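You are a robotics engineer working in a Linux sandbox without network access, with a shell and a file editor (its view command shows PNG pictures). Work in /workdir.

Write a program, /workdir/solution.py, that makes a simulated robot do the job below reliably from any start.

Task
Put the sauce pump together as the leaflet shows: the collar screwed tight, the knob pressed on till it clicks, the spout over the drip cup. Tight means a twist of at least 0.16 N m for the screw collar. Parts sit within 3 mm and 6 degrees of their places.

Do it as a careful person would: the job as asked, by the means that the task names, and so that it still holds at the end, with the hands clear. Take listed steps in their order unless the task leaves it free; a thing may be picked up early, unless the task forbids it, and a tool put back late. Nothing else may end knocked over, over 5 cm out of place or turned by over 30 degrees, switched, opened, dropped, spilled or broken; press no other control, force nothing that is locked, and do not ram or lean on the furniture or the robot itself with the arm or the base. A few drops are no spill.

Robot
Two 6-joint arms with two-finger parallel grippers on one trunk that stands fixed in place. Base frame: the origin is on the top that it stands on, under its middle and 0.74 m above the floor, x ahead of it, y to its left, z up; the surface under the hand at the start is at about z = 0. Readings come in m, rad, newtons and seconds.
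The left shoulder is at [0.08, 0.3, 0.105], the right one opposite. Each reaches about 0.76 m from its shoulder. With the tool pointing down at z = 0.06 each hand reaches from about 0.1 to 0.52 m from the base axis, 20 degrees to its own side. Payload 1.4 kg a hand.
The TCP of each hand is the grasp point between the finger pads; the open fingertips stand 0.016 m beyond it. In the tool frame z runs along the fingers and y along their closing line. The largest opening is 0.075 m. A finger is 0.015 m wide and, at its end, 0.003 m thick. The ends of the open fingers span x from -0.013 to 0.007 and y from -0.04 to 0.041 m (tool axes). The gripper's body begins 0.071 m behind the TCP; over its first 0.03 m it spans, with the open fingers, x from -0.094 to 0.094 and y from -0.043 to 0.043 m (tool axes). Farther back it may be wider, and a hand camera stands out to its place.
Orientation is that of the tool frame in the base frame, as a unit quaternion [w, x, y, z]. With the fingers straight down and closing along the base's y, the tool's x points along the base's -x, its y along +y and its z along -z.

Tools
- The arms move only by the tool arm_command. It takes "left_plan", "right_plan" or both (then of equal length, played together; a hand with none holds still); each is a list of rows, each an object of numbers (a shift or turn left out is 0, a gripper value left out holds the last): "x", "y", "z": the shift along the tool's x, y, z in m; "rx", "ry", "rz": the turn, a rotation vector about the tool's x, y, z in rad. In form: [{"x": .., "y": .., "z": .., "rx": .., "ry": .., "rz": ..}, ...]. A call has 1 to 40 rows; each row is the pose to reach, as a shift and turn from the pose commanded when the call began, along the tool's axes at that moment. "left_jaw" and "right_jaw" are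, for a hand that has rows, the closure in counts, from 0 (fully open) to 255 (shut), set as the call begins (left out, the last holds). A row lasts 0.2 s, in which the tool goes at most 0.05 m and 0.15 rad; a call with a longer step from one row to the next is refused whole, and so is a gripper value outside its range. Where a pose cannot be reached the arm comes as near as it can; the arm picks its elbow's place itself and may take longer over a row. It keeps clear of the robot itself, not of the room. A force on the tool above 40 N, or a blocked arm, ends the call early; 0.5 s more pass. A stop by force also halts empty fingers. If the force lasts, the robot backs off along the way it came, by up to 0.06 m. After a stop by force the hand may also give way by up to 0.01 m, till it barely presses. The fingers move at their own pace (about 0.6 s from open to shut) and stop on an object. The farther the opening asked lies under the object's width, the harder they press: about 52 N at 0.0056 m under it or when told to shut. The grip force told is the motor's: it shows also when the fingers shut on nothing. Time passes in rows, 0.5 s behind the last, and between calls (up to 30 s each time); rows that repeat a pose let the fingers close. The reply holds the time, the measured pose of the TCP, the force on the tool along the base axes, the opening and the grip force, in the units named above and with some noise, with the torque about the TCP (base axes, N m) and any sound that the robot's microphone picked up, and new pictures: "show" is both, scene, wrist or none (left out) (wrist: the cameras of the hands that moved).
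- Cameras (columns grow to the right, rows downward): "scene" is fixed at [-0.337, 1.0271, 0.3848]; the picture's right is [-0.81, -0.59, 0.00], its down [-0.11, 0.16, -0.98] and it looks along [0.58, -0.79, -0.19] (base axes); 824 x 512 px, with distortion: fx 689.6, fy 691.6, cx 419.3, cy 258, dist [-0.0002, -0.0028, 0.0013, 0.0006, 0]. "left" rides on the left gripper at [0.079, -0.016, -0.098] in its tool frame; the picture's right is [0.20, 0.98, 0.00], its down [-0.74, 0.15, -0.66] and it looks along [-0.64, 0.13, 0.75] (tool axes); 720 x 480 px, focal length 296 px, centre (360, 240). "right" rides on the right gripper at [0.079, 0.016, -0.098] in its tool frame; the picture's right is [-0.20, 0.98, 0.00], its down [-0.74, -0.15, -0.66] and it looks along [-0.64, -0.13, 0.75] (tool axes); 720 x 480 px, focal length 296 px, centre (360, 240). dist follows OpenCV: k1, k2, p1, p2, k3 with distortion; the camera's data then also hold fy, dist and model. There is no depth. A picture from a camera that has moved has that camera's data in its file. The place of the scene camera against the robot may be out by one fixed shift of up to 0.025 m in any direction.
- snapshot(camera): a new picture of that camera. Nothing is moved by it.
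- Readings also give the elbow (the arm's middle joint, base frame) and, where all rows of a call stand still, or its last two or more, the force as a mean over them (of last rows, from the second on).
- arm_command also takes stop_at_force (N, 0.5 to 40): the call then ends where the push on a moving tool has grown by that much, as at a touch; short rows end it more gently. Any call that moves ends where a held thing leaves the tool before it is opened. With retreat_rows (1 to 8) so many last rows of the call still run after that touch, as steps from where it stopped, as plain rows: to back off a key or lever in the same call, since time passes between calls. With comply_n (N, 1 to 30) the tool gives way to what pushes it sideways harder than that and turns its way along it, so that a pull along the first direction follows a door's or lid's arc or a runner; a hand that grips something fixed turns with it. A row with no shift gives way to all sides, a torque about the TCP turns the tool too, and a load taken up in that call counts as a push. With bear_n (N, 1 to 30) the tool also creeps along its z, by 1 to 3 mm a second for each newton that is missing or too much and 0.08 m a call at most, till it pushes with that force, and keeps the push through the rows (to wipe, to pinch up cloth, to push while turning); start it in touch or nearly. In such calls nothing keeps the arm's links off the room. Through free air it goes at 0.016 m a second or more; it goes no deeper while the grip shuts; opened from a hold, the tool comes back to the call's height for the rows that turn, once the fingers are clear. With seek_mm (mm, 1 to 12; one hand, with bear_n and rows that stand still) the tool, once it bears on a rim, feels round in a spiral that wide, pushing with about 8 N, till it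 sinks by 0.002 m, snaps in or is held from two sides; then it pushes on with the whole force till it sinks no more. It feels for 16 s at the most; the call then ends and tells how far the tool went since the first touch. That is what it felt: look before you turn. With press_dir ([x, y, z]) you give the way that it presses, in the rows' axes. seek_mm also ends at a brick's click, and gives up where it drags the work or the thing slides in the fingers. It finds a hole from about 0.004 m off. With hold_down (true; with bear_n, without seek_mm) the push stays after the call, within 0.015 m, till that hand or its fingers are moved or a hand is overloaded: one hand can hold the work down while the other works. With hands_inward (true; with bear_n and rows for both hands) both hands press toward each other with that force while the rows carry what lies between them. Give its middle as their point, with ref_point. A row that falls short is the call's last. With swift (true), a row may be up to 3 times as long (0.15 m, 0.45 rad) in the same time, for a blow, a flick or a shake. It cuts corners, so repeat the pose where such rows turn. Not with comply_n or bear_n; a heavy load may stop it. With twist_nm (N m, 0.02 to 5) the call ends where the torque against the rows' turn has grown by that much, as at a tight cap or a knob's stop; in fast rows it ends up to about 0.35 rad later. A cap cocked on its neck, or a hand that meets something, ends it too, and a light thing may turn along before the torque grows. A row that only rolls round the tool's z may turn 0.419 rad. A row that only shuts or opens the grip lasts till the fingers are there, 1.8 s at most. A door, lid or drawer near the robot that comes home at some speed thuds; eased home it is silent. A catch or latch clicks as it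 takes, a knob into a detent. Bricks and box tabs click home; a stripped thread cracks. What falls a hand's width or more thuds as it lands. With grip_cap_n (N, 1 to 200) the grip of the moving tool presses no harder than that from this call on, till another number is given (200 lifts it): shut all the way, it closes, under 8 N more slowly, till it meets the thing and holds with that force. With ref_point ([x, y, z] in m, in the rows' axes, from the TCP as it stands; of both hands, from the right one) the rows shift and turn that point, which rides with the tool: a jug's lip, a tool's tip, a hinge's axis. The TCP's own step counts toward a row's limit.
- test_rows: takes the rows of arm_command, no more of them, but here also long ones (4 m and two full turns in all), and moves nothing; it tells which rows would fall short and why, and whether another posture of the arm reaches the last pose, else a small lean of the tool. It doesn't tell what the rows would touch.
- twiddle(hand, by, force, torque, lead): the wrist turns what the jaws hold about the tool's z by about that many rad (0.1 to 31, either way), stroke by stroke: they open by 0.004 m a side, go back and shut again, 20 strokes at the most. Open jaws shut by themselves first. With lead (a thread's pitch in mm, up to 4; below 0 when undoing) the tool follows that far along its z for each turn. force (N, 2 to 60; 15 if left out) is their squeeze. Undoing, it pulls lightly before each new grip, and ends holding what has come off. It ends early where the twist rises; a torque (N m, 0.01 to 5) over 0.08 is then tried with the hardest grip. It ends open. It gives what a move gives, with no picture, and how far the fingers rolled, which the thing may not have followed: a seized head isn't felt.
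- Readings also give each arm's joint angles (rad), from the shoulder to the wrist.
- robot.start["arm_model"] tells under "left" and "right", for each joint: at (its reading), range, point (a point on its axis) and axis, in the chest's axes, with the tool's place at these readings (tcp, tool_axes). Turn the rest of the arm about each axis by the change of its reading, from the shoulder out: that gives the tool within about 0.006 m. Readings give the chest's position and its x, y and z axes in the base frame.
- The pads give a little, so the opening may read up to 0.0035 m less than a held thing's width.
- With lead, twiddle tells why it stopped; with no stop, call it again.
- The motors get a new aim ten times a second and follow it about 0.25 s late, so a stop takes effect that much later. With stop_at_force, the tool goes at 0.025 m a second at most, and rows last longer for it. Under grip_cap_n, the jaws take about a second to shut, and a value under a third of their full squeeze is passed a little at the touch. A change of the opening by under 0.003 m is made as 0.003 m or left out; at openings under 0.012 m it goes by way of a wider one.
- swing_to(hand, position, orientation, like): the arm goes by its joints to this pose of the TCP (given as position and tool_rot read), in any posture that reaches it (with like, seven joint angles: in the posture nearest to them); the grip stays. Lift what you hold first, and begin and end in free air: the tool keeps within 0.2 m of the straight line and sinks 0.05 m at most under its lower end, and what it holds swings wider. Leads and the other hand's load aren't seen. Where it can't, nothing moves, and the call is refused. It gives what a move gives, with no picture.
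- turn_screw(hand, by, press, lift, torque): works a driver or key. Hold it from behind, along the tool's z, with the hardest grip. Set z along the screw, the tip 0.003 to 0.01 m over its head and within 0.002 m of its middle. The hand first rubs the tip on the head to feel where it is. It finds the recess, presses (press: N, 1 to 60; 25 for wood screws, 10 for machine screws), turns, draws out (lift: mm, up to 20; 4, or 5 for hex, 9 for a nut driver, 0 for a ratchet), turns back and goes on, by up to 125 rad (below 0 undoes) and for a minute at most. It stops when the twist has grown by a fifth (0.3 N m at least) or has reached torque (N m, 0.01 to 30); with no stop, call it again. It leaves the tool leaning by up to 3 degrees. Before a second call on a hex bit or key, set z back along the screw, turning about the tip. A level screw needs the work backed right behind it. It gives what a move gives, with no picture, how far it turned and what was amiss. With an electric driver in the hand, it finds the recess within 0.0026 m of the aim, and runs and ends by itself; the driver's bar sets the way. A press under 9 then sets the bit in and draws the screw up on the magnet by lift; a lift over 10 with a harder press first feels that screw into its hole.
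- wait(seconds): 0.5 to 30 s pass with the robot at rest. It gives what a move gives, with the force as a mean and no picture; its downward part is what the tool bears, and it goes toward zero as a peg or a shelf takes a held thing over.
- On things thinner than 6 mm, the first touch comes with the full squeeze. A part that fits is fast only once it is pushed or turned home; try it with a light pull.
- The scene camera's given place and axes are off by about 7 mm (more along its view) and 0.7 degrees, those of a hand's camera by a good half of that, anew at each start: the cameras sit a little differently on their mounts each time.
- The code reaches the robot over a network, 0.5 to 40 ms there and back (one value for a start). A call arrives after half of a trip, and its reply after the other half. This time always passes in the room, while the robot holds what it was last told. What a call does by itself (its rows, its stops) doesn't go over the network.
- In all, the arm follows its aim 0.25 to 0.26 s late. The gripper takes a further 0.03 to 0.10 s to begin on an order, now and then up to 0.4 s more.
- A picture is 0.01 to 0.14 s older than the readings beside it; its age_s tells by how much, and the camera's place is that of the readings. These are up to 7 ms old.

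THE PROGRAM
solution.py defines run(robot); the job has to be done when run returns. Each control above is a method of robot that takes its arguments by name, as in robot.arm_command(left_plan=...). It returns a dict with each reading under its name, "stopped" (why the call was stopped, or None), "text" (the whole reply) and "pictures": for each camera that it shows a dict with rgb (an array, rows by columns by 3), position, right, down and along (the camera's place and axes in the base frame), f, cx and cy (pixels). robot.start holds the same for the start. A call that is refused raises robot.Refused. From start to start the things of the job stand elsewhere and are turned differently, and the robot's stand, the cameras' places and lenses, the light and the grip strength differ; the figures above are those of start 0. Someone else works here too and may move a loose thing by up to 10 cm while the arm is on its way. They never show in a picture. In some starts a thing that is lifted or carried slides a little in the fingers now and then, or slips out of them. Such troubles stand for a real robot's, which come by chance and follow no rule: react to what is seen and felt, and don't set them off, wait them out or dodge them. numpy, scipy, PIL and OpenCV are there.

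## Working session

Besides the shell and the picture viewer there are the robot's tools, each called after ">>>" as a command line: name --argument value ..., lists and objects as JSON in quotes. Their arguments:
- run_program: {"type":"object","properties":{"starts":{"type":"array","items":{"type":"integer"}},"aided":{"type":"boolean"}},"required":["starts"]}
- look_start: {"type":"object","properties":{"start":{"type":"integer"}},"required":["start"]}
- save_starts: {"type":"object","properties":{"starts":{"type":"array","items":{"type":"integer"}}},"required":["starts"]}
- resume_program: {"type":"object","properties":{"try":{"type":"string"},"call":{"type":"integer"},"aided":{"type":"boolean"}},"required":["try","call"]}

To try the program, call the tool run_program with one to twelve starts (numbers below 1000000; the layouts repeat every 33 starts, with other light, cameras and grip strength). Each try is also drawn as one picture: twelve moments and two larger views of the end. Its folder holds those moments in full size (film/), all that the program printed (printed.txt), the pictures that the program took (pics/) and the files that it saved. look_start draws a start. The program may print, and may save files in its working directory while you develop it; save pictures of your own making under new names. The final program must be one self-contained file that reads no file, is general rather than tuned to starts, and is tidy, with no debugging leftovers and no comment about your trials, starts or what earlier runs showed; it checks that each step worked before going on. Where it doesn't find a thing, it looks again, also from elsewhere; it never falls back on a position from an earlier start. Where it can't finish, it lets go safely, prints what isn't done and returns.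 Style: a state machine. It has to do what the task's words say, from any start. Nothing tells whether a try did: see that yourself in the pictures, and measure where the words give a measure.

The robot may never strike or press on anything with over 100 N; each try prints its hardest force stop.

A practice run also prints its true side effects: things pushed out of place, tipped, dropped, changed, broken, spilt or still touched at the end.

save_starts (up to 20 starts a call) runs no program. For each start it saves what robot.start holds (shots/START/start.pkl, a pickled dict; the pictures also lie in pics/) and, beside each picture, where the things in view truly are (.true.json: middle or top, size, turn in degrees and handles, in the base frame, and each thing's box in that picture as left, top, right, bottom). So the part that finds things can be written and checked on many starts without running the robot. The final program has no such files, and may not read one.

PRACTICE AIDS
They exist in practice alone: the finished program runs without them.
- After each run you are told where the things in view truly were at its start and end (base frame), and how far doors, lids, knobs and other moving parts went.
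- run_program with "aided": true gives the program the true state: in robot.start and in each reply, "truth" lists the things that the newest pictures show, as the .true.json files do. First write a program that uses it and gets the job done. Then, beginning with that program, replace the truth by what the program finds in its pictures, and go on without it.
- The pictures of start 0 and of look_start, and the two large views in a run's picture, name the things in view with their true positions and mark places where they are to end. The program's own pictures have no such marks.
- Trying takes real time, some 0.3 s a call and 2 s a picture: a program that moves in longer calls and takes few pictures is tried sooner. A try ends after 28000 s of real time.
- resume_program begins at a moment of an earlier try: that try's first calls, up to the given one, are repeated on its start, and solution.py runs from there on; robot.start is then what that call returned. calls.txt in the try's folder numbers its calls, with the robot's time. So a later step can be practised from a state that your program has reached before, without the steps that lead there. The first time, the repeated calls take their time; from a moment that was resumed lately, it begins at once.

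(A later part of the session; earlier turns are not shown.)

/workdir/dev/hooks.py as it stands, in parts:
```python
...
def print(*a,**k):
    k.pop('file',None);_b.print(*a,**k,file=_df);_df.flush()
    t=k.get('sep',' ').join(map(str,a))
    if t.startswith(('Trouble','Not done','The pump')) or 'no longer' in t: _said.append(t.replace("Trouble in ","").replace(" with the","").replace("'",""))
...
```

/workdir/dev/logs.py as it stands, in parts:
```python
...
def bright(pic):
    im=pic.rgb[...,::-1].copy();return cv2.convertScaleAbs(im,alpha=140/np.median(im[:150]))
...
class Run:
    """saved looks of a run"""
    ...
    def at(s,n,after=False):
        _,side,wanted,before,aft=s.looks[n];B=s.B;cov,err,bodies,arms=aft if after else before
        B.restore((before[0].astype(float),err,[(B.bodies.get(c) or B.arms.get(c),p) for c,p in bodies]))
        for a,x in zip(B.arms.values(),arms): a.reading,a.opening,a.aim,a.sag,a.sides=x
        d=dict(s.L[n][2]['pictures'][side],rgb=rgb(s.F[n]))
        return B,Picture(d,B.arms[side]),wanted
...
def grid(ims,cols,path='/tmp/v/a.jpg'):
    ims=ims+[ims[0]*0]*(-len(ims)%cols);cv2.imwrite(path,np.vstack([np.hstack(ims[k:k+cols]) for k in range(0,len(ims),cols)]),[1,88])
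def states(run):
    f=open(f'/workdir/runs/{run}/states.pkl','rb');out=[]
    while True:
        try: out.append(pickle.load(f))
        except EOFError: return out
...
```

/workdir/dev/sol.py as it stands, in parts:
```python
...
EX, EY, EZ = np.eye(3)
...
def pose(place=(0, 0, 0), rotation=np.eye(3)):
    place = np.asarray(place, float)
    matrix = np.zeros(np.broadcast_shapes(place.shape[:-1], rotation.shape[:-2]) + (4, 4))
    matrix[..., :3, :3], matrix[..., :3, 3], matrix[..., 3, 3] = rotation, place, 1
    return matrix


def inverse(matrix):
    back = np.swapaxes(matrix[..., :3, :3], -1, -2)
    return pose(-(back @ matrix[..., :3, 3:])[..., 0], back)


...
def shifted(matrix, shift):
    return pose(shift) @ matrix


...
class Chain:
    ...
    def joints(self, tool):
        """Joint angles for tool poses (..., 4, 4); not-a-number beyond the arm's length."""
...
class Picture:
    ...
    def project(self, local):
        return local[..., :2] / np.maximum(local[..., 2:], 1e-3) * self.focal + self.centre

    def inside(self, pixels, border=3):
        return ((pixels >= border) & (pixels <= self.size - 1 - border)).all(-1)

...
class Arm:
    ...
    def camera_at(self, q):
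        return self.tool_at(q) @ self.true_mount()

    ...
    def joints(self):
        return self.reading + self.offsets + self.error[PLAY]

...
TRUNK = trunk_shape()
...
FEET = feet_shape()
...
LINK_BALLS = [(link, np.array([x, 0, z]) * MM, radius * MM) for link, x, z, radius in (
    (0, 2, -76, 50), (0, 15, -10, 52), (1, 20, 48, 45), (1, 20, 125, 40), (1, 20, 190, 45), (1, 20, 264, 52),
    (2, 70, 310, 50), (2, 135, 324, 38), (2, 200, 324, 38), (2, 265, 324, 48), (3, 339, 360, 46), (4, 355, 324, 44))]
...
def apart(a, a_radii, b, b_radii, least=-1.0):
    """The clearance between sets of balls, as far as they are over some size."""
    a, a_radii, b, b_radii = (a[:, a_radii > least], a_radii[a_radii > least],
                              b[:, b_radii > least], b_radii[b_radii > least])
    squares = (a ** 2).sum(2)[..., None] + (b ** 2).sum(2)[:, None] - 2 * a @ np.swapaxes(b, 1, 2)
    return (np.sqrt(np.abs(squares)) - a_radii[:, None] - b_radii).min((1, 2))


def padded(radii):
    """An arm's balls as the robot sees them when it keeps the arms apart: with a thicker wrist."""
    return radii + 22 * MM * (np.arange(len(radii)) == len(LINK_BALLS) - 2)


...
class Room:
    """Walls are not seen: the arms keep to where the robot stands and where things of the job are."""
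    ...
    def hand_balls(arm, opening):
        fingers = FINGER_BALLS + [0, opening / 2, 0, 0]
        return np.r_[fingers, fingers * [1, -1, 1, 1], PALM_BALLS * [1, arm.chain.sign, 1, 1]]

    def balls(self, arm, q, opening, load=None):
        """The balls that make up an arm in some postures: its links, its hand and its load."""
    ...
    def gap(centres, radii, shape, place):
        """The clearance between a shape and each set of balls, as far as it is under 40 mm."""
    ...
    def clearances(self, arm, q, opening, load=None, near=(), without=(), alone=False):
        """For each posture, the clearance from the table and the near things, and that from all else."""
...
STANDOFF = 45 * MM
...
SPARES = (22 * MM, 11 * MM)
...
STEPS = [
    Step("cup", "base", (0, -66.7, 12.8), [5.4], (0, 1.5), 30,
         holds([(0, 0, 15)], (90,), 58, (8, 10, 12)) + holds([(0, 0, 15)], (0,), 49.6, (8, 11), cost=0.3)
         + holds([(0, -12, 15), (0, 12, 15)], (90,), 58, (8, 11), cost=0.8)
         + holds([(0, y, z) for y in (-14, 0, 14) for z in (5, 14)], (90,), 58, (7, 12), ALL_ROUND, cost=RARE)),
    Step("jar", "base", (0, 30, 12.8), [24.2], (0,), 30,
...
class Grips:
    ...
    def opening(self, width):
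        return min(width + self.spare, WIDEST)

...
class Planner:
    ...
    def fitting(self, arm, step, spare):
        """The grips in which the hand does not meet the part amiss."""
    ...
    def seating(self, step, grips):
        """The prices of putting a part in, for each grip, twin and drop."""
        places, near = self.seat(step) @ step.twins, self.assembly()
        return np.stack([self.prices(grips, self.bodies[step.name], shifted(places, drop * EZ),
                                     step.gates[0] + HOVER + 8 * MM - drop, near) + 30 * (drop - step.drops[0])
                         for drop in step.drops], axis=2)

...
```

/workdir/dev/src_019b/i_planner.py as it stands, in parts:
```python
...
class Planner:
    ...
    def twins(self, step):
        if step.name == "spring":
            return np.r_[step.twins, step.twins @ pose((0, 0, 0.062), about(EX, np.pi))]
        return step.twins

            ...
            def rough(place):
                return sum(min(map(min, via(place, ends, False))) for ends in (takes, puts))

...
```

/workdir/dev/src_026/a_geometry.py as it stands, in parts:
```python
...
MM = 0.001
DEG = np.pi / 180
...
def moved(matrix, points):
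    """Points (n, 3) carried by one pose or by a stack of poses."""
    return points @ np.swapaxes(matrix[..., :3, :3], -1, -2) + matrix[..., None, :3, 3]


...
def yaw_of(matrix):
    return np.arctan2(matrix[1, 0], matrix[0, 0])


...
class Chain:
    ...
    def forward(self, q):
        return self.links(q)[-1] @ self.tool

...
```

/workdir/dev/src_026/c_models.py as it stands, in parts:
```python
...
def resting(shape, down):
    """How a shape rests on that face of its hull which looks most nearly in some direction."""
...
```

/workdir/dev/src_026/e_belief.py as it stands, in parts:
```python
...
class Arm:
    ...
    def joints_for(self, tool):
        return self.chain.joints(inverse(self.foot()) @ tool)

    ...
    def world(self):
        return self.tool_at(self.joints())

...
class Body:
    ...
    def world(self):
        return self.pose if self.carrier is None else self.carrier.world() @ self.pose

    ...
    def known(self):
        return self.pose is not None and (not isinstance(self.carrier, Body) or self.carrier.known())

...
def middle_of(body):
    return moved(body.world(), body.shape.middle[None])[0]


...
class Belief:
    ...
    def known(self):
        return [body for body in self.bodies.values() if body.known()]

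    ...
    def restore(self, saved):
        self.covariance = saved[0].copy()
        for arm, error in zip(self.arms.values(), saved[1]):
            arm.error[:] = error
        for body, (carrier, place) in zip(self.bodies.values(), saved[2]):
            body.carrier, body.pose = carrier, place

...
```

```bash
cd /workdir/dev; cat src/g_driver.py src/h_room.py; cat logs.py
```

```text
# ---------------------------------------------------------------------------
# Driver: turns true joint angles into the robot's rows.
# ---------------------------------------------------------------------------

STIFFNESS = np.array([380.0, 380.0, 380.0, 10.0, 10.0, 10.0])
LATE_ROWS = np.array([0, 0, 0, 0.6, 0.6, 0.6])
FRICTION = np.array([0.8, 2.8, 1.8, 9.0, 8.0, 9.0]) * 1e-3
WIDEST = 0.075
IN_THE_WAY = "the other arm is in the way"
AIM_RANGE = JOINT_LOW + 0.002, JOINT_HIGH - 0.002


class Trouble(Exception):
    """A step cannot go on as planned."""


class NoWay(Trouble):
    """There is no clear way to a posture; nothing has moved."""


class Stopped(Trouble):
    """The robot has ended a motion early."""


class Driver:
    def __init__(self, robot, belief):
        self.robot, self.belief, self.reply, self.heard = robot, belief, robot.start, ""

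    def call(self, arm, name, **arguments):
        before = arm.reading
        try:
            self.reply = getattr(self.robot, name)(**arguments)
        except self.robot.Refused as refusal:
            raise Trouble(f"refused: {refusal}") from None
        for each in self.belief.arms.values():
            each.read(self.reply)
        travel = np.abs(arm.reading - before).max()
        self.belief.stirred(arm, travel, 0.9 * np.exp(-travel / 0.3))
        return self.reply

    @staticmethod
    def rows(arm, aims):
        """Rows through some aims; a turn that passes half a circle goes on without a jump."""
        here, steps = arm.chain.forward(arm.aim), [np.zeros(6)]
        for tool in arm.chain.forward(np.array(aims)):
            steps.append(step_between(here, tool))
            if np.linalg.norm(steps[-1][3:] - steps[-2][3:]) > np.pi:
                steps[-1][3:] -= 2 * np.pi * unit(steps[-1][3:])
        return [dict(zip(("x", "y", "z", "rx", "ry", "rz"), map(float, step))) for step in steps[1:]]

    def play(self, arm, aims, opening=None, **options):
        """One row for each aim. Raises Stopped where the robot stops or falls short."""
        if opening is not None:
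            options[f"{arm.side}_jaw"] = int(round(255 * np.clip(1 - opening / WIDEST, 0, 1)))
        aims = np.clip(aims, *AIM_RANGE)
        while len(aims):
            turns = np.abs(aims[:40] - arm.aim) @ [1, 0, 0, 1, 1, 1]
            count = max(np.cumprod(turns < 3.0).sum(), 1)
            some, aims = aims[:count], aims[count:]
            reply = self.call(arm, "arm_command", **{f"{arm.side}_plan": self.rows(arm, some)}, **options)
            self.heard += str(reply.get("heard") or "")
            arm.aim = some[-1]
            if reply["stopped"] or "out of reach" in reply["text"]:
                arm.aim, arm.aim_known, arm.sides = arm.reading, False, np.zeros(6)
                raise Stopped(reply["stopped"] or (IN_THE_WAY if "the other arm" in reply["text"] else "out of reach"))

    @staticmethod
    def paced(arm, corners, pace):
        """Aims from the present one through some corners, starting and ending gently."""
        corners = np.array([arm.aim, *corners])
        fine = np.concatenate([corners[:1]] + [np.linspace(a, b, 13)[1:] for a, b in zip(corners, corners[1:])])
        tools = arm.chain.forward(fine)
        shifts = np.linalg.norm(np.diff(tools[:, :3, 3], axis=0), axis=1) / 0.042
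        turns = np.linalg.norm(turn_vector(np.swapaxes(tools[:-1, :3, :3], 1, 2) @ tools[1:, :3, :3]), axis=1) / 0.13
        way = np.r_[0, np.cumsum(np.maximum(shifts, turns) / pace + 1e-9)]
        speeds = np.ones(int(way[-1] + 1.9))
        speeds[0] = speeds[-1] = 0.55
        marks = np.cumsum(speeds) * way[-1] / speeds.sum()
        return list(np.array([np.interp(marks, way, column) for column in fine.T]).T)

    @staticmethod
    def aims(arm, postures, wrench=np.zeros(6)):
        """Aims that bring the joints through some postures and bear a wrench, and the ways they last turn."""
        if not np.isfinite(postures).all():
            raise Trouble("out of reach")
        aims, sides, here = [], arm.sides, arm.joints()
        for q in postures:
            turning = np.abs(q - here) > 2e-3
            sides, here = np.where(turning, np.sign(q - here), sides), np.where(turning, q, here)
            torques = arm.chain.twists(q).T @ wrench
            aims.append(q - arm.joints() + arm.reading + arm.sag + sides * FRICTION + torques / STIFFNESS)
        return aims, sides

    def follow(self, arm, postures, pace=1.0, wrench=None, pause=False, **options):
        """Go through some postures: in free air, where the sag is learnt anew, or else with a wrench.

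        With pause, the arm comes to rest before the small step to the last posture.
        """
        aims, arm.sides = self.aims(arm, postures, np.zeros(6) if wrench is None else wrench)
        path = self.paced(arm, aims[:-1], pace) + [aims[-2]] * 2 + [(aims[-2] + aims[-1]) / 2] if pause else \
            self.paced(arm, aims, pace)
        path = np.array([arm.aim] + path + [aims[-1]] * 3)
        if pace < 0.5:
            path += LATE_ROWS * np.gradient(path, axis=0)
        self.play(arm, path[1:], **options)
        if wrench is None:
            arm.sag = arm.aim - arm.reading - arm.sides * FRICTION

    def force(self, arm):
        return np.array(self.reply.get(f"{arm.side}_mean force", self.reply[f"{arm.side}_wrist_force"]))

    def twist(self, arm):
        return self.reply[f"{arm.side}_ft_torque"][2]

    def stay(self, arm, count, **options):
        self.play(arm, [arm.aim] * count, **options)

    def pin(self, arm):
        """In free air, make sure that the robot aims where this program thinks it does."""
        if not arm.aim_known:
            tool = arm.chain.forward(arm.aim)
            x, y, z, w = map(float, Rotation.from_matrix(tool[:3, :3]).as_quat())
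            with contextlib.suppress(Trouble):
                reply = self.call(arm, "swing_to", hand=arm.side, position=tool[:3, 3].tolist(),
                                  orientation=[w, x, y, z])
                arm.aim_known = not reply["stopped"]

    def verdict(self, arm, postures):
        """What the robot says of a way through some postures."""
        aims = np.clip(self.paced(arm, self.aims(arm, postures)[0], 2.0), *AIM_RANGE)
        rows = self.rows(arm, aims[::-1][::len(aims) // 40 + 1][::-1])
        try:
            return self.robot.test_rows(**{f"{arm.side}_plan": rows})["text"]
        except self.robot.Refused:
            return "the rows would fall short"

    def allows(self, arm, postures):
        return "fall short" not in self.verdict(arm, postures)

    def forbids(self, arm, tool):
        """Whether the robot finds a pose too near to its own body, by whatever way."""
        text = self.verdict(arm, [arm.joints_for(tool)])
        return "robot's body" in text and "no clear posture" in text

    def picture(self, arm):
        return Picture(self.robot.snapshot(camera=arm.side)["pictures"][arm.side], arm)


# ---------------------------------------------------------------------------
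# Room: what the arms must keep clear of, and routes between two postures.
# ---------------------------------------------------------------------------

MARGIN = 22 * MM
AROUND_THINGS = 0.17
FEET = feet_shape()
FINGER_BALLS = np.array([(x, radius + aside, z, radius) for z, radius, aside, xs in (
    (14.7, 1.5, 0, (-6, 0, 5.8)), (8, 2, 0, (-8, -1, 5)), (0, 2.5, 0, (-13, -4, 5)), (-9, 3.5, 0, (-19, -7, 4)),
    (-20, 5.5, 0, (-27, -12, 3)), (-33, 8, 0, (-40, -20, 1)), (-48, 12, 1, (-58, -30, -2)), (-60, 11, 3, (-85,)))
    for x in xs]) * MM
PALM_BALLS = np.array([(x, y, -76, 14) for x in (-84, -57, -30, -3) for y in (-54, -18, 0, 18, 54)]
                      + [(-45, 0, -108, 40), (15, 0, -112, 16), (45, -8, -112, 14), (82, -16, -112, 21)]) * MM
LINK_BALLS = [(link, np.array([x, 0, z]) * MM, radius * MM) for link, x, z, radius in (
    (0, 2, -76, 50), (0, 15, -10, 52), (1, 20, 48, 45), (1, 20, 125, 40), (1, 20, 190, 45), (1, 20, 264, 52),
    (2, 70, 310, 50), (2, 135, 324, 38), (2, 200, 324, 38), (2, 265, 324, 48), (3, 339, 360, 46), (4, 355, 324, 44))]


def outward(arm, point):
    return np.arctan2(*(point - arm.chain.root)[1::-1])


def ring_posture(arm, bearing, radius, height, tilt, roll=0.0, lean=0.0):
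    """A posture round the arm's own foot; angles are in degrees and mirrored for the right arm."""
    bearing, roll, lean = arm.chain.sign * DEG * np.array([bearing, roll, lean])
    rotation = tool_rotation(bearing, tilt * DEG) @ about(EX, lean) @ about(EZ, roll)
    place = arm.chain.root * [1, 1, 0] + [radius * np.cos(bearing), radius * np.sin(bearing), height]
    return arm.joints_for(pose(place, rotation))


def apart(a, a_radii, b, b_radii, least=-1.0):
    """The clearance between sets of balls, as far as they are over some size."""
    a, a_radii, b, b_radii = (a[:, a_radii > least], a_radii[a_radii > least],
                              b[:, b_radii > least], b_radii[b_radii > least])
    squares = (a ** 2).sum(2)[..., None] + (b ** 2).sum(2)[:, None] - 2 * a @ np.swapaxes(b, 1, 2)
    return (np.sqrt(np.abs(squares)) - a_radii[:, None] - b_radii).min((1, 2))


def padded(radii):
    """An arm's balls as the robot sees them when it keeps the arms apart: with a thicker wrist."""
    return radii + 22 * MM * (np.arange(len(radii)) == len(LINK_BALLS) - 2)


@functools.lru_cache(maxsize=None)
def load_balls(shape):
    balls = np.r_[np.c_[shape.points, np.abs(shape.radii)], np.pad(np.concatenate(shape.hulls), ((0, 0), (0, 1)))]
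    balls = balls[np.argsort(-np.linalg.norm(balls[:, :3] - shape.middle, axis=1) - balls[:, 3])]
    return balls[np.unique(np.floor(balls[:, :3] / (shape.reach / 2.5)), axis=0, return_index=True)[1]]


class Room:
    """Walls are not seen: the arms keep to where the robot stands and where things of the job are."""

    def __init__(self, belief):
        self.belief = belief
        self.ground = [(x, y) for x in (-0.25, 0.5) for y in (-0.41, 0.41)]
        for arm in belief.arms.values():
            centres, radii = self.balls(arm, arm.joints()[None], arm.opening)
            for centre, radius in zip(centres[0], radii):
                self.widen(centre, radius)

    def widen(self, centre, radius):
        points = np.r_[self.ground, centre[:2] + radius * about(EZ, np.arange(8) * np.pi / 4)[:, :2, 0]]
        hull = ConvexHull(points)
        self.ground, self.fence = points[hull.vertices], hull.equations

    def open_up(self):
        for body in self.belief.known():
            if body.name != "leaflet":
                self.widen(moved(body.world(), body.shape.middle[None])[0], AROUND_THINGS)

    @staticmethod
    def hand_balls(arm, opening):
        fingers = FINGER_BALLS + [0, opening / 2, 0, 0]
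        return np.r_[fingers, fingers * [1, -1, 1, 1], PALM_BALLS * [1, arm.chain.sign, 1, 1]]

    def balls(self, arm, q, opening, load=None):
        """The balls that make up an arm in some postures: its links, its hand and its load."""
        links, hand = [arm.foot() @ link for link in arm.chain.links(q)], self.hand_balls(arm, opening)
        if load is not None:
            balls = load_balls(load.shape)
            hand = np.r_[hand, np.c_[moved(load.pose, balls[:, :3]), balls[:, 3]]]
        centres = [moved(links[link], (arm.chain.root + centre)[None]) for link, centre, _ in LINK_BALLS]
        return (np.concatenate(centres + [moved(links[-1] @ arm.chain.tool, hand[:, :3])], axis=1),
                np.r_[[radius for _, _, radius in LINK_BALLS], hand[:, 3]])

    @staticmethod
    def gap(centres, radii, shape, place):
        """The clearance between a shape and each set of balls, as far as it is under 40 mm."""
        local = moved(inverse(place), centres.reshape(-1, 3)).reshape(centres.shape)
        gaps = np.maximum(shape.low - local, local - shape.high).max(2) - radii
        rows, columns = np.nonzero(gaps < 0.04)
        for first in range(0, len(rows), 8000):
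            some = rows[first:first + 8000], columns[first:first + 8000]
            gaps[some] = np.maximum(gaps[some], shape.distance(local[some]) - radii[some[1]])
        return gaps.min(1)

    def clearances(self, arm, q, opening, load=None, near=(), without=(), alone=False):
        """For each posture, the clearance from the table and the near things, and that from all else."""
        if len(q) > 600:
            return np.concatenate([self.clearances(arm, q[k:k + 600], opening, load, near, without, alone)
                                   for k in range(0, len(q), 600)], axis=1)
        all_centres, all_radii = self.balls(arm, q, opening, load)
        centres, radii, hand = all_centres[:, 5:], all_radii[5:], slice(len(LINK_BALLS), None)
        close = (centres[..., 2] - radii).min(1)
        far = np.minimum(MARGIN - ((centres[..., :2] @ self.fence[:, :2].T + self.fence[:, 2]).max(2) + radii).max(1),
                         self.gap(centres, radii, TRUNK, np.eye(4)))
        own = self.hand_balls(arm, opening)
        far = np.minimum(far, self.gap(moved(arm.chain.forward(q - arm.offsets), own[:, :3]), own[:, 3], FEET, np.eye(4)))
        for body in self.belief.known():
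            if not body.rests_on(arm) and body not in without:
                gaps = self.gap(centres, radii, body.shape, body.world())
                close, far = (np.minimum(close, gaps), far) if body in near else (close, np.minimum(far, gaps))
        far = np.minimum(far, apart(all_centres[:, hand], all_radii[hand], all_centres[:, :5], all_radii[:5] - 2 * MM))
        other = self.belief.other(arm)
        others, other_radii = self.balls(other, other.joints()[None], other.opening, self.belief.held(other))
        some, (radii, other_radii) = slice(2 if alone else None), (padded(all_radii)[5:], padded(other_radii))
        return np.array([close, np.minimum(far, apart(centres, radii, others[:, some], other_radii[some], 5 * MM))])

    def raised(self, arm, q):
        """Postures above this one, leant outward or drawn in as far as the height needs."""
        tool, high = arm.tool_at(q), ring_posture(arm, 0, 0.25, 0.28, 30)
        way = about(EZ, outward(arm, tool[:3, 3]))
        tools = np.array([pose(tool[:3, 3] + way @ [-back, 0, up], turn(-lean * DEG * way[:, 1]) @ tool[:3, :3])
                          for up, lean in ((0.025, 0), (0.03, 8), (0.06, 0), (0.06, 15), (0.1, 10), (0.1, 25),
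                                           (0.15, 20), (0.15, 35), (0.2, 40)) for back in (-0.06, 0, 0.05, 0.12)])
        blends = [q + part * (high - q) * [0, 1, 1, 1, 1, 0] for part in (0.3, 0.6, 1)]
        postures = np.r_[q[None], arm.joints_for(tools), blends]
        return postures[np.r_[True, arm.ease(postures[1:]) > 0.03]]

    def routes(self, arm, goal, opening):
        """Ways to a posture, each as the postures to pass; the short and clear ones come first."""
        start, load = arm.joints(), self.belief.held(arm)
        ends = np.array([start, goal])
        end_places, end_gaps = arm.tool_at(ends)[:, :3, 3], self.clearances(arm, ends, opening, load).min(0)

        def lack(a, b):
            count = int(np.max(np.abs(b - a) @ [0.4, 0.4, 0.4, 0.25, 0.2, 0.12]) / 0.025) + 3
            q = (a[:, None] + np.linspace(0, 1, count)[:, None] * (b - a)[:, None]).reshape(-1, 6)
            away = np.linalg.norm(arm.tool_at(q)[:, None, :3, 3] - end_places, axis=2)
            need = np.minimum((end_gaps - MM + 0.3 * away).min(1), MARGIN)
            return (need - self.clearances(arm, q, opening, load).min(0)).reshape(len(a), -1).max(1).clip(0)

        def length(a, b):
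            return np.linalg.norm((b - a) * [1, 1, 1, 0.6, 0.6, 0.3], axis=-1)

        if not lack(ends[:1], ends[1:])[0]:
            yield [goal]
        stops = []
        for end in ends:
            postures = self.raised(arm, end)
            stops.append((postures, lack(np.tile(end, (len(postures), 1)), postures)))
        (firsts, first_lack), (lasts, last_lack) = stops
        i, j = np.indices((len(firsts), len(lasts))).reshape(2, -1)
        lacks = np.maximum(first_lack[i], last_lack[j])
        lengths = 1.2 * (length(start, firsts[i]) + length(lasts[j], goal)) + length(firsts[i], lasts[j])
        order, fair = np.argsort(lengths + 300 * lacks), []
        for some in (order[:20], order[20:100], order[100:500:5]):
            if len(some):
                lacks[some] = np.maximum(lacks[some], lack(firsts[i[some]], lasts[j[some]]))
                yield from ([firsts[i[k]], lasts[j[k]], goal] for k in some[lacks[some] == 0][:4])
                fair += [k for k in some if 0 < lacks[k] < 0.5 * MARGIN]
        yield from ([firsts[i[k]], lasts[j[k]], goal] for k in sorted(fair, key=lambda k: lacks[k])[:4])


import pickle,glob,json,os,sys,time
from sol import *
np.set_printoptions(precision=2,suppress=True,linewidth=170)
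cv2.setNumThreads(1)
def read(run):
    f=open(f'/workdir/runs/{run}/log.pkl','rb');out=[]
    while True:
        try: out.append(pickle.load(f))
        except EOFError: return out
def rgb(path): return cv2.imread(path)[...,::-1].copy()
def tpose(t):
    return upright(t['centre'][0],t['centre'][1],t['foot_top_z'][0],t['yaw']*DEG)
def load(run):
    """belief, pictures, truth"""
    L=read(run);st=L[0][2];B=Belief(st);files=sorted(f for f in glob.glob(f'/workdir/runs/{run}/pics/*.png'))
    files=[f for f in files if not os.path.basename(f).startswith('000')]
    P=[];T={};k=0
    for name,kw,r in L:
        for t in r.get('truth') or []: T.setdefault(t['name'].split()[-1],t)
        if 'left_position' in r:
            for a in B.arms.values(): a.read(r)
        if name=='snapshot':
            s=kw['camera'];d=dict(r['pictures'][s]);assert files[k].endswith(s+'.png'),files[k];d['rgb']=rgb(files[k]);k+=1
            P.append(Picture(d,B.arms[s]))
    return B,P,T
def draw(im,pic,camera,body,col=(0,255,0),scale=1,screens=(),origin=(0,0)):
    e=Edges(pic,camera,body.shape,body.world(),list(screens),2.5/scale*2)
    for x,y in (e.pixels+.5-origin)*scale: cv2.circle(im,(int(x*4-2),int(y*4-2)),3,col,-1,cv2.LINE_AA,2)
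def bright(pic):
    im=pic.rgb[...,::-1].copy();return cv2.convertScaleAbs(im,alpha=140/np.median(im[:150]))
def truth_pose(name,T):
    t=T[name];c=np.array(t['centre']);yaw=t['yaw']*DEG;z=t['foot_top_z'][0]
    if name=='spout':
        if t['tilt']<10:
            p=tpose(t)@pose([0,.0295,0]);p[2,3]=z+.002 if z>.003 else z;return p
    if name=='ball': return pose(c-.008*EZ)
    if name=='spring' and t['tilt']>45:
        return None
    return tpose(t)
def fitted():
    return {**pickle.load(open('/workdir/dev/fit2_a.pkl','rb')),**pickle.load(open('/workdir/dev/fit2_b.pkl','rb'))}
def crop(pic,camera,body,size,scale,over=True,screens=()):
    c=pic.project(moved(inverse(camera)@body.world(),body.shape.middle[None]))[0];o=np.clip(c-size/2,0,pic.size-size).astype(int)
    im=cv2.resize(bright(pic)[o[1]:o[1]+size,o[0]:o[0]+size],None,fx=scale,fy=scale,interpolation=cv2.INTER_CUBIC)
    if over: draw(im,pic,camera,body,scale=scale,origin=o,screens=screens)
    return im
class Run:
    """saved looks of a run"""
    def __init__(s,run):
        s.dir=f'/workdir/runs/{run}';s.L=read(os.path.basename(s.dir));s.looks={};f=open(s.dir+'/looks.pkl','rb')
        while True:
            try: x=pickle.load(f);s.looks[x[0]]=x
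            except EOFError: break
        st=dict(s.L[0][2]);s.B=Belief(st)
        F=sorted(glob.glob(s.dir+'/pics/*.png'),key=lambda p:int(os.path.basename(p).split('_')[0]))[3:];s.F=dict(zip([k for k,x in enumerate(s.L) if x[0]=='snapshot'],F))
    def at(s,n,after=False):
        _,side,wanted,before,aft=s.looks[n];B=s.B;cov,err,bodies,arms=aft if after else before
        B.restore((before[0].astype(float),err,[(B.bodies.get(c) or B.arms.get(c),p) for c,p in bodies]))
        for a,x in zip(B.arms.values(),arms): a.reading,a.opening,a.aim,a.sag,a.sides=x
        d=dict(s.L[n][2]['pictures'][side],rgb=rgb(s.F[n]))
        return B,Picture(d,B.arms[side]),wanted
    def truth(s,n): return {t['name'].split()[-1]:t for t in s.L[n][2].get('truth') or []}
    def show(s,n,name=None,size=240,scale=2,over=True,after=True,gain=1.,gamma=1.):
        B,pic,w=s.at(n,after);arm=pic.arm;cam=arm.camera_at(arm.joints());b=B.bodies[name or w[0]]
        im=crop(pic,cam,b,size,scale,False);im=np.uint8(255*np.clip(im/255*gain,0,1)**gamma)
        c=pic.project(moved(inverse(cam)@b.world(),b.shape.middle[None]))[0];o=np.clip(c-size/2,0,pic.size-size).astype(int)
        if over:
            for x in B.known():
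                if x.name!='leaflet': draw(im,pic,cam,x,(0,255,0) if x is b else (0,200,255),scale,B.screens(pic,arm.world(),x),o)
        cv2.putText(im,str(n),(4,16),0,.55,(255,255,255),1);return im
def grid(ims,cols,path='/tmp/v/a.jpg'):
    ims=ims+[ims[0]*0]*(-len(ims)%cols);cv2.imwrite(path,np.vstack([np.hstack(ims[k:k+cols]) for k in range(0,len(ims),cols)]),[1,88])
def states(run):
    f=open(f'/workdir/runs/{run}/states.pkl','rb');out=[]
    while True:
        try: out.append(pickle.load(f))
        except EOFError: return out
def survey_pics(R,upto):
    ns=[n for n in sorted(R.looks) if n<=upto];P=[R.at(n,True)[1] for n in ns];return ns,P
def restore(B,st):
    _,err,bodies,arms=st['B'];B.restore((st['cov'],err,[(B.bodies.get(c) or B.arms.get(c),p) for c,p in bodies]))
    for a,x in zip(B.arms.values(),arms): a.reading,a.opening,a.aim,a.sag,a.sides=x
def relook(R,n,verbose=True):
    B,pic,w=R.at(n);H=Hands.__new__(Hands);H.belief=B;H.driver=type('D',(),{'picture':lambda s,a:pic})();H.wariness=WARINESS
    fit=B.fit
    def f(p,b,l=None):
        x=fit(p,b,l)
        if verbose and x.count: print('   ',b.name,'q %.2f n %.0f'%(x.quality,x.count),x.good,x.step*1e3)
        return x
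    B.fit=f;fits=H.look(pic.arm,*[B.bodies[x] for x in w]);del B.fit;return B,pic,fits
```

```bash
cd /workdir/runs; grep -v "align\|   to \|seen" 026_start61/dbg.txt | tail -70 | cut -c1-170; echo ------; grep -v "align\|   to \|seen" 026_start63/dbg.txt | tail -45 | cut -c1-170
```

```text
Trouble in 'approach' with the lid: the robot would not take it in this way
237 #192 back_away
240 #193 resume
240 #193 choose
  lid right cost 2.1 tilt 7 relay False
240 #194 approach
Trouble in 'approach' with the lid: out of reach
255 #208 back_away
258 #210 resume
258 #210 choose
  lid left cost 7.8 tilt 38 relay True
258 #217 approach
Trouble in 'approach' with the lid: out of reach
272 #224 back_away
275 #226 resume
275 #226 choose
  lid right cost 2.1 tilt 7 relay False
275 #227 approach
Trouble in 'approach' with the lid: out of reach
290 #241 back_away
293 #243 resume
293 #243 choose
  lid left cost 7.8 tilt 38 relay True
293 #251 approach
Trouble in 'approach' with the lid: the robot would not take it in this way
308 #260 back_away
310 #261 resume
310 #261 choose
  lid right cost 2.1 tilt 7 relay False
310 #262 approach
Trouble in 'approach' with the lid: out of reach
325 #276 back_away
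328 #278 resume
328 #278 choose
  lid left cost 7.7 tilt 30 relay True
328 #286 approach
Trouble in 'approach' with the lid: the robot would not take it in this way
345 #297 back_away
348 #298 resume
348 #298 choose
  lid right cost 2.1 tilt 7 relay False
348 #299 approach
Trouble in 'approach' with the lid: out of reach
361 #306 back_away
364 #308 resume
364 #308 choose
  lid left cost 7.8 tilt 38 relay True
364 #316 approach
Trouble in 'approach' with the lid: out of reach
379 #323 back_away
382 #325 resume
382 #325 choose
  lid right cost 2.1 tilt 7 relay False
382 #326 approach
Trouble in 'approach' with the lid: out of reach
396 #334 back_away
400 #336 resume
400 #336 choose
  lid left cost 7.8 tilt 38 relay True
400 #344 approach
Trouble in 'approach' with the lid: out of reach
414 #351 back_away
417 #353 resume
417 #353 choose
  lid right cost 2.2 tilt 7 relay False
417 #355 approach
Trouble in 'approach' with the lid: out of reach
431 #363 give_up
431 #363 finish
Not done: lid, barrel, ball, spring, plunger, collar, ring, knob, spout
------
332 #244 carry
337 #247 insert
391 #276 release
396 #279 check
   seated [-0.32 -0.11  0.07  0.37  0.06 -0.47] bas0.29/113 jar0.62/43 lid0.35/412 plu0.54/158 
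The lid is in place.
396 #280 resume
396 #280 choose
  barrel right cost 1.3 tilt 22 relay False
396 #280 approach
404 #286 grasp
   at grip [-0.7   0.46 -0.61] [-0.27 -0.09  0.11] bas0.35/138 bar0.40/381
   opening 46.2 of 48.0 46.1
409 #289 lift
   held [-0.21  0.6   0.93  0.25  0.42  0.05] bar0.37/354 bas0.32/176 cup0.44/19 hold 0.36/0.37
411 #291 carry
416 #294 insert
448 #313 release
453 #316 check
   seated [-0.02 -0.05 -0.02  0.29  0.16  0.  ] bas0.78/48 lid0.61/220 bar0.33/257 
The barrel is in place.
453 #317 resume
453 #317 choose
Trouble in 'choose' with the ball: no hand can bring it in
453 #317 survey
  missing []
506 #377 resume
506 #377 choose
Trouble in 'choose' with the ball: no hand can bring it in
506 #377 survey
  missing []
577 #446 resume
577 #446 choose
Trouble in 'choose' with the ball: no hand can bring it in
577 #446 survey
  missing ['ball']
628 #503 resume
Trouble in 'resume' with the ball: it is not found
628 #503 survey
  missing ['ball']
696 #569 resume
Trouble in 'resume' with the ball: it is not found
696 #569 give_up
696 #569 finish
Not done: ball, spring, plunger, collar, ring, knob, spout
```

```bash
cd /workdir/dev; export OMP_NUM_THREADS=1; cat t_why.py | head -40; cat > t_w63.py <<'E'
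from logs import *
run,n=sys.argv[1],int(sys.argv[2])
R=Run(run);B=R.B
sts=states(run);print([ (s.get('n'),s.get('state')) for s in sts][:3], sts[0].keys())
E
python t_w63.py 026_start63 317; grep -n "def feet_shape" -A14 src/*.py; grep -n "^TRUNK" -B1 -A6 src/*.py; grep -n "def room\|def ease" -A12 src/*.py
```

```text
from t_plan import *
st=STEPS[-1]
for s in map(int,sys.argv[1:]):
    rng=np.random.default_rng(s);B,R,P=setup(s)
    for x in STEPS[:-1]: B.put(B.bodies[x.name],B.bodies[x.carrier],x.seat,spread(1,1))
    b=B.bodies['spout'];at0=b.world()[:2,3];out=[]
    for trial in range(4):
        at=at0+(B.bodies['base'].world()[:2,3]-at0)*rng.uniform(0,.7)
        for k in range(50):
            r=rng.integers(1,3);p=upright(*(at+rng.normal(size=2)*.05),0,rng.uniform(0,6.3))@b.kind.rests[r];pts=moved(p,b.shape.points[::10])
            if min(o.shape.distance(moved(inverse(o.world()),pts)).min() for o in B.known() if o is not b)>.005: break
        B.put(b,None,p,spread(1,1));b.fallen=True;txt=''
        for k in range(4):
            pl=sorted(P.plans(st),key=lambda p:p.cost)
            if not pl:
                hands=[P.fitting(arm,st,SPARES[1]) for arm in B.arms.values()]
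                txt+=' NONE(%.2f,%.2f) takes %s puts %s'%(*middle_of(b)[:2],[int(np.isfinite(P.resting(st,g,b.world())).sum()) for g in hands],[int(np.isfinite(P.seating(st,g).min((1,2))).sum()) for g in hands]);break
            p=pl[0];txt+=' %s%.0f'%(p.arm.side[0],p.cost)
            if p.relay is None: break
            txt+='>%.1f'%p.relay[2,2];B.put(b,None,p.relay,spread(1,1))
        out.append(txt)
    print(s,' |'.join(out),flush=True)
[(82, None), (106, None), (141, None)] dict_keys(['n', 'B', 'cov', 'steps', 'ground', 'fence', 'lie', 'j'])
src/c_models.py:164:def feet_shape():
src/c_models.py-165-    """The room that the robot leaves round the feet of its arms, going by its own readings."""
src/c_models.py-166-    shape = Shape()
src/c_models.py-167-    for y in (-300, 300):
src/c_models.py-168-        shape.pipe([(60, y - 80, 30), (60, y + 80, 30)], 32)
src/c_models.py-169-    return shape.done()
src/c_models.py-170-
src/c_models.py-171-
src/c_models.py-172-def finger_shape(sign):
src/c_models.py-173-    """One finger, with its pad in the plane y = 0 of the tool frame."""
src/c_models.py-174-    shape = Shape()
src/c_models.py-175-    waist = [(9, 0, -40), (-57, 0, -40), (9, 17, -40), (-57, 20, -40)]
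src/c_models.py-176-    tip = [(x, y, 13.5) for x in (-6, 7) for y in (0, 3)]
src/c_models.py-177-    root = [(x, y, z) for x in (-94, 9) for y in (0, 25) for z in (-53, -63)]
src/c_models.py-178-    for corners in (tip + waist, waist + root):
src/f_search.py-8-FARTHEST = 0.68
src/f_search.py:9:TRUNK = trunk_shape()
src/f_search.py-10-
src/f_search.py-11-
src/f_search.py-12-def direction_bin(ways):
src/f_search.py-13-    return np.rint(np.arctan2(ways[..., 1], ways[..., 0]) * (BINS / np.pi)).astype(int) % BINS
src/f_search.py-14-
src/f_search.py-15-
src/e_belief.py:62:    def room(self, q):
src/e_belief.py-63-        """How far the joint that is nearest to its end is from it, both truly and as read."""
src/e_belief.py-64-        return np.minimum(joint_room(q), joint_room(q - self.offsets))
src/e_belief.py-65-
src/e_belief.py:66:    def ease(self, q):
src/e_belief.py-67-        """The room that postures leave to the joints' ends, to the stretched elbow and to the wrist's dead points."""
src/e_belief.py-68-        others = np.minimum((q[..., 2] - 0.6) / 2.5, 1.3 - np.abs(q[..., 4] - np.pi / 2))
src/e_belief.py-69-        return np.minimum(self.room(q), np.nan_to_num(others))
src/e_belief.py-70-
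src/e_belief.py-71-    def joints(self):
src/e_belief.py-72-        return self.reading + self.offsets + self.error[PLAY]
src/e_belief.py-73-
src/e_belief.py-74-    def world(self):
src/e_belief.py-75-        return self.tool_at(self.joints())
src/e_belief.py-76-
src/e_belief.py-77-    def twist(self, q=None, camera=False):
src/e_belief.py-78-        """How the states move the tool or the camera."""
```

```bash
cd /workdir/dev; export OMP_NUM_THREADS=1; cat >> logs.py <<'E'
def at_choose(run,n):
    R=Run(run);B=R.B;room=Room(B);st=[s for s in states(run) if s['n']<=n][-1];restore(B,st);room.ground,room.fence=st['ground'],st['fence']
    return R,B,room,Planner(B,room),st
E
cat > t_w63.py <<'E'
from logs import *
run,n,name=sys.argv[1],int(sys.argv[2]),sys.argv[3]
R,B,room,P,st=at_choose(run,n);print(st['n'])
step=[s for s in STEPS if s.name==name][0];b=B.bodies[name]
for x in B.known(): print(x.name,middle_of(x)/MM,round(yaw_of(x.world())/DEG))
for spare in SPARES:
  for arm in B.arms.values():
    g=P.fitting(arm,step,spare);take=P.resting(step,g,b.world());put=P.seating(step,g).min((1,2));rough=P.resting(step,g,b.world(),False)
    print(arm.side,spare,len(g.poses),'takes',np.isfinite(take).sum(),'rough',np.isfinite(rough).sum(),'puts',np.isfinite(put).sum(),take.min(),arm.offsets/DEG)
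    if arm.side=='right':
        i,j=np.nonzero(np.isfinite(rough));tools=b.world()@step.twins[j]@g.poses[i];q=arm.joints_for(tools)
        c,r=room.balls(arm,q,g.opening(g.widths[0]));own=room.hand_balls(arm,g.opening(g.widths[0]));h=slice(len(LINK_BALLS),None)
        feet=room.gap(moved(arm.chain.forward(q-arm.offsets),own[:,:3]),own[:,3],FEET,np.eye(4))
        trunk=room.gap(c[:,5:],r[5:],TRUNK,np.eye(4));selfc=apart(c[:,h],r[h],c[:,:5],r[:5]-2*MM)
        cl=room.clearances(arm,q,g.opening(g.widths[0]),None,[B.bodies['holder']],[b],alone=True)
        for k in np.argsort(-np.minimum(feet,np.minimum(trunk,selfc)))[:8]: print('  feet %.0f trunk %.0f self %.0f'%(feet[k]/MM,trunk[k]/MM,selfc[k]/MM),cl[:,k]/MM,q[k],round(np.arccos(-tools[k,2,2])/DEG))
E
python t_w63.py 026_start63 317 ball; grep -n "def trunk_shape" -A12 src/c_models.py; grep -n "JOINT_LOW\|JOINT_HIGH" src/a_geometry.py src/b_shape.py src/e_belief.py| head -3
```

```text
317
holder [ 321.73 -438.28   29.09] -99
lid [ 309.78 -197.12  111.74] -92
base [ 280.3  -197.16   17.42] -92
leaflet [ 602.33 -348.56  132.49] -88
knob [ 132.69 -549.07   13.59] 0
ring [ 156.76 -479.85    6.63] 0
ball [ 142.72 -306.75    8.69] 0
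cup [ 213.81 -194.96   21.48] -91
collar [ 442.57 -590.06    8.68] 0
jar [ 309.98 -197.61   62.53] -92
spout [ 290.79 -510.03   76.54] -100
barrel [ 331.48 -198.16   84.75] -92
plunger [ 239.85 -362.33   42.53] 0
spring [ 284.44 -610.22   31.02] 0
left 0.022 45 takes 0 rough 16 puts 9 inf [-0.01  0.21 -0.09  0.94 -0.48 -2.04]
right 0.022 45 takes 0 rough 404 puts 37 inf [-0.55  1.11 -0.35  3.47 -1.38 -1.42]
  feet 33 trunk 28 self 3 [  1.79 -15.75] [-0.55  0.2   2.41  1.19  1.44  0.19] 37
  feet 33 trunk 27 self 3 [  0.6  -15.93] [-0.55  0.2   2.42  1.18  1.44  0.19] 37
  feet 25 trunk 26 self 0 [  2.28 -15.1 ] [-0.71 -0.    2.51  1.15  1.41  0.3 ] 30
  feet 24 trunk 25 self 0 [  0.98 -14.44] [-0.7  -0.    2.51  1.14  1.41  0.31] 30
  feet 26 trunk 26 self 0 [  1.79 -15.56] [-0.74  0.16  2.46  1.17  1.39  0.26] 37
  feet 25 trunk 25 self -0 [  0.6  -16.16] [-0.73  0.16  2.46  1.16  1.39  0.26] 37
  feet 32 trunk 28 self -1 [  2.28 -14.21] [-0.53  0.04  2.47  1.16  1.45  0.23] 30
  feet 7 trunk 21 self -1 [ 1.79 -1.26] [-0.93  0.11  2.51  1.15  1.35  0.32] 37
left 0.011 45 takes 0 rough 16 puts 9 inf [-0.01  0.21 -0.09  0.94 -0.48 -2.04]
right 0.011 45 takes 0 rough 404 puts 37 inf [-0.55  1.11 -0.35  3.47 -1.38 -1.42]
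  feet 25 trunk 30 self 4 [  2.28 -15.1 ] [-0.71 -0.    2.51  1.15  1.41  0.3 ] 30
  feet 24 trunk 30 self 4 [  0.98 -14.44] [-0.7  -0.    2.51  1.14  1.41  0.31] 30
  feet 26 trunk 30 self 4 [  1.79 -15.56] [-0.74  0.16  2.46  1.17  1.39  0.26] 37
  feet 25 trunk 30 self 4 [  0.6  -16.16] [-0.73  0.16  2.46  1.16  1.39  0.26] 37
  feet 37 trunk 32 self 3 [  1.79 -15.75] [-0.55  0.2   2.41  1.19  1.44  0.19] 37
  feet 7 trunk 22 self 3 [1.79 2.61] [-0.93  0.11  2.51  1.15  1.35  0.32] 37
  feet 37 trunk 31 self 3 [  0.6  -15.93] [-0.55  0.2   2.42  1.18  1.44  0.19] 37
  feet 6 trunk 21 self 2 [0.6 2. ] [-0.92  0.11  2.52  1.15  1.35  0.32] 37
153:def trunk_shape():
154-    """The trunk and the plates under the two arms."""
155-    shape = Shape()
156-    shape.cylinder(50, 0, 45, edges="")
157-    shape.cylinder(36, 45, 130, edges="")
158-    shape.pipe([(0, 0, 100), (-130, 0, 520)], 22)
159-    for y in (-300, 300):
160-        shape.solid(list(itertools.product((25, 95), (y - 101, y + 101), (0, 6))))
161-    return shape.done()
162-
163-
164-def feet_shape():
165-    """The room that the robot leaves round the feet of its arms, going by its own readings."""
src/a_geometry.py:105:JOINT_LOW = np.array([-2.583, -1.536, 0.035, -1.536, 0.035, -2.059])
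src/a_geometry.py:106:JOINT_HIGH = np.array([3.019, 2.059, 3.054, 1.536, 3.107, 2.059])
src/a_geometry.py:170:    return np.nan_to_num(np.minimum(q - JOINT_LOW, JOINT_HIGH - q).min(-1), nan=-1.0)
```

```bash
cd /workdir/dev; export OMP_NUM_THREADS=1; cat > t_w63.py <<'E'
from logs import *
run,n,name=sys.argv[1],int(sys.argv[2]),sys.argv[3]
R,B,room,P,st=at_choose(run,n);print(st['n'])
step=[s for s in STEPS if s.name==name][0];b=B.bodies[name]
def why(arm,q,op):
    c,r=room.balls(arm,q,op);own=room.hand_balls(arm,op);h=slice(len(LINK_BALLS),None);o=B.other(arm)
    oc,orr=room.balls(o,o.joints()[None],o.opening)
    d=dict(feet=room.gap(moved(arm.chain.forward(q-arm.offsets),own[:,:3]),own[:,3],FEET,np.eye(4)),trunk=room.gap(c[:,5:],r[5:],TRUNK,np.eye(4)),self=apart(c[:,h],r[h],c[:,:5],r[:5]-2*MM),
      other=apart(c[:,5:],padded(r)[5:],oc[:,:2],padded(orr)[:2],5*MM),table=(c[:,5:,2]-r[5:]).min(1)+.003)
    for x in B.known():
        if x is not b: d[x.name]=room.gap(c[:,5:],r[5:],x.shape,x.world())
    return d
for spare in SPARES[1:]:
  for arm in B.arms.values():
    g=P.fitting(arm,step,spare);rough=P.resting(step,g,b.world(),False)
    i,j=np.nonzero(np.isfinite(rough));tools=b.world()@step.twins[j]@g.poses[i]
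    if not len(i): continue
    stages=[tools,shifted(tools,.009*EZ),shifted(tools,.018*EZ),tools@pose(-STANDOFF/2*EZ),tools@pose(-STANDOFF*EZ)]
    D=[why(arm,arm.joints_for(t),g.opening(g.widths[0])) for t in stages];names=list(D[0]);A=np.array([[d[k] for k in names] for d in D]);q=arm.joints_for(tools)
    print(arm.side,len(i))
    for k in np.argsort(-A.min((0,1)))[:10]:
        m=A[:,:,k].min(0);print('  ',[(names[x],round(m[x]/MM),int(A[:,x,k].argmin())) for x in np.argsort(m)[:3]],q[k],round(np.arccos(-tools[k,2,2])/DEG),round(rough[i[k],j[k]],1))
E
python t_w63.py 026_start63 317 ball; python -c "
from logs import *
R=Run('026_start63');ns=[n for n in R.looks if 317<n<377];ims=[]
for n in ns:
    B,pic,w=R.at(n,True);cam=pic.arm.camera_at(pic.arm.joints());p=moved(inverse(cam),middle_of(B.bodies['ball'])[None])
    if p[0,2]>0 and pic.inside(pic.project(p),60)[0]: ims.append(cv2.resize(bright(pic),None,fx=.7,fy=.7))
print(len(ims));grid(ims[:4],2)"
```

```text
317
left 16
   [('other', -29, 0), ('cup', -13, 0), ('base', 1, 0)] [ 1.34  1.01  0.86  0.64  1.06 -0.59] 45 2.2
   [('other', -30, 0), ('cup', -14, 0), ('base', 0, 0)] [ 1.34  1.02  0.86  0.64  1.06 -0.58] 45 2.3
   [('other', -33, 0), ('base', 1, 0), ('table', 5, 0)] [ 1.37  0.9   1.09  0.42  1.25 -0.33] 45 1.1
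   [('other', -34, 0), ('base', 0, 0), ('table', 3, 0)] [ 1.37  0.91  1.08  0.42  1.25 -0.33] 45 1.1
   [('other', -42, 0), ('table', 5, 0), ('feet', 13, 0)] [ 1.42  0.86  1.18  0.32  1.46 -0.1 ] 45 0.9
   [('other', -44, 0), ('table', 3, 0), ('feet', 12, 0)] [ 1.42  0.86  1.17  0.33  1.46 -0.1 ] 45 0.9
   [('other', -45, 0), ('table', 5, 0), ('feet', 19, 0)] [ 1.43  1.    0.85  0.64  1.48 -0.11] 38 1.9
   [('other', -47, 0), ('table', 4, 0), ('feet', 18, 0)] [ 1.43  1.    0.84  0.64  1.48 -0.11] 38 2.0
   [('other', -49, 0), ('table', 5, 0), ('feet', 8, 0)] [1.47 0.86 1.18 0.33 1.68 0.12] 45 0.9
   [('other', -50, 0), ('table', 3, 0), ('feet', 7, 0)] [1.47 0.86 1.17 0.33 1.68 0.12] 45 0.9
right 404
   [('self', -1, 2), ('spout', -1, 4), ('table', 5, 0)] [-0.93  0.11  2.51  1.15  1.35  0.32] 37 0.6
   [('self', -1, 2), ('spout', 0, 4), ('table', 4, 0)] [-0.92  0.11  2.52  1.15  1.35  0.32] 37 0.6
   [('self', -8, 1), ('table', 5, 0), ('plunger', 6, 3)] [-0.89 -0.06  2.56  1.14  1.38  0.38] 30 0.4
   [('self', -9, 1), ('table', 4, 0), ('plunger', 6, 3)] [-0.89 -0.06  2.56  1.13  1.38  0.38] 30 0.4
   [('plunger', -10, 3), ('self', -5, 2), ('table', 6, 0)] [-0.67 -0.17  2.56  1.13  1.44  0.36] 22 0.2
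   [('plunger', -11, 3), ('self', -5, 2), ('table', 4, 0)] [-0.66 -0.16  2.56  1.13  1.44  0.36] 22 0.2
   [('self', -11, 2), ('plunger', -3, 3), ('table', 7, 0)] [-0.41 -0.46  2.62  1.12  1.53  0.37] 7 0.0
   [('self', -11, 2), ('plunger', -4, 3), ('table', 4, 0)] [-0.41 -0.46  2.63  1.11  1.53  0.37] 7 0.0
   [('self', -11, 2), ('plunger', -3, 3), ('table', 6, 0)] [-0.41 -0.46  2.62  1.11  1.53  0.37] 7 0.0
   [('plunger', -12, 3), ('self', -5, 2), ('table', 3, 0)] [-0.66 -0.16  2.57  1.12  1.44  0.36] 22 0.2
4
```

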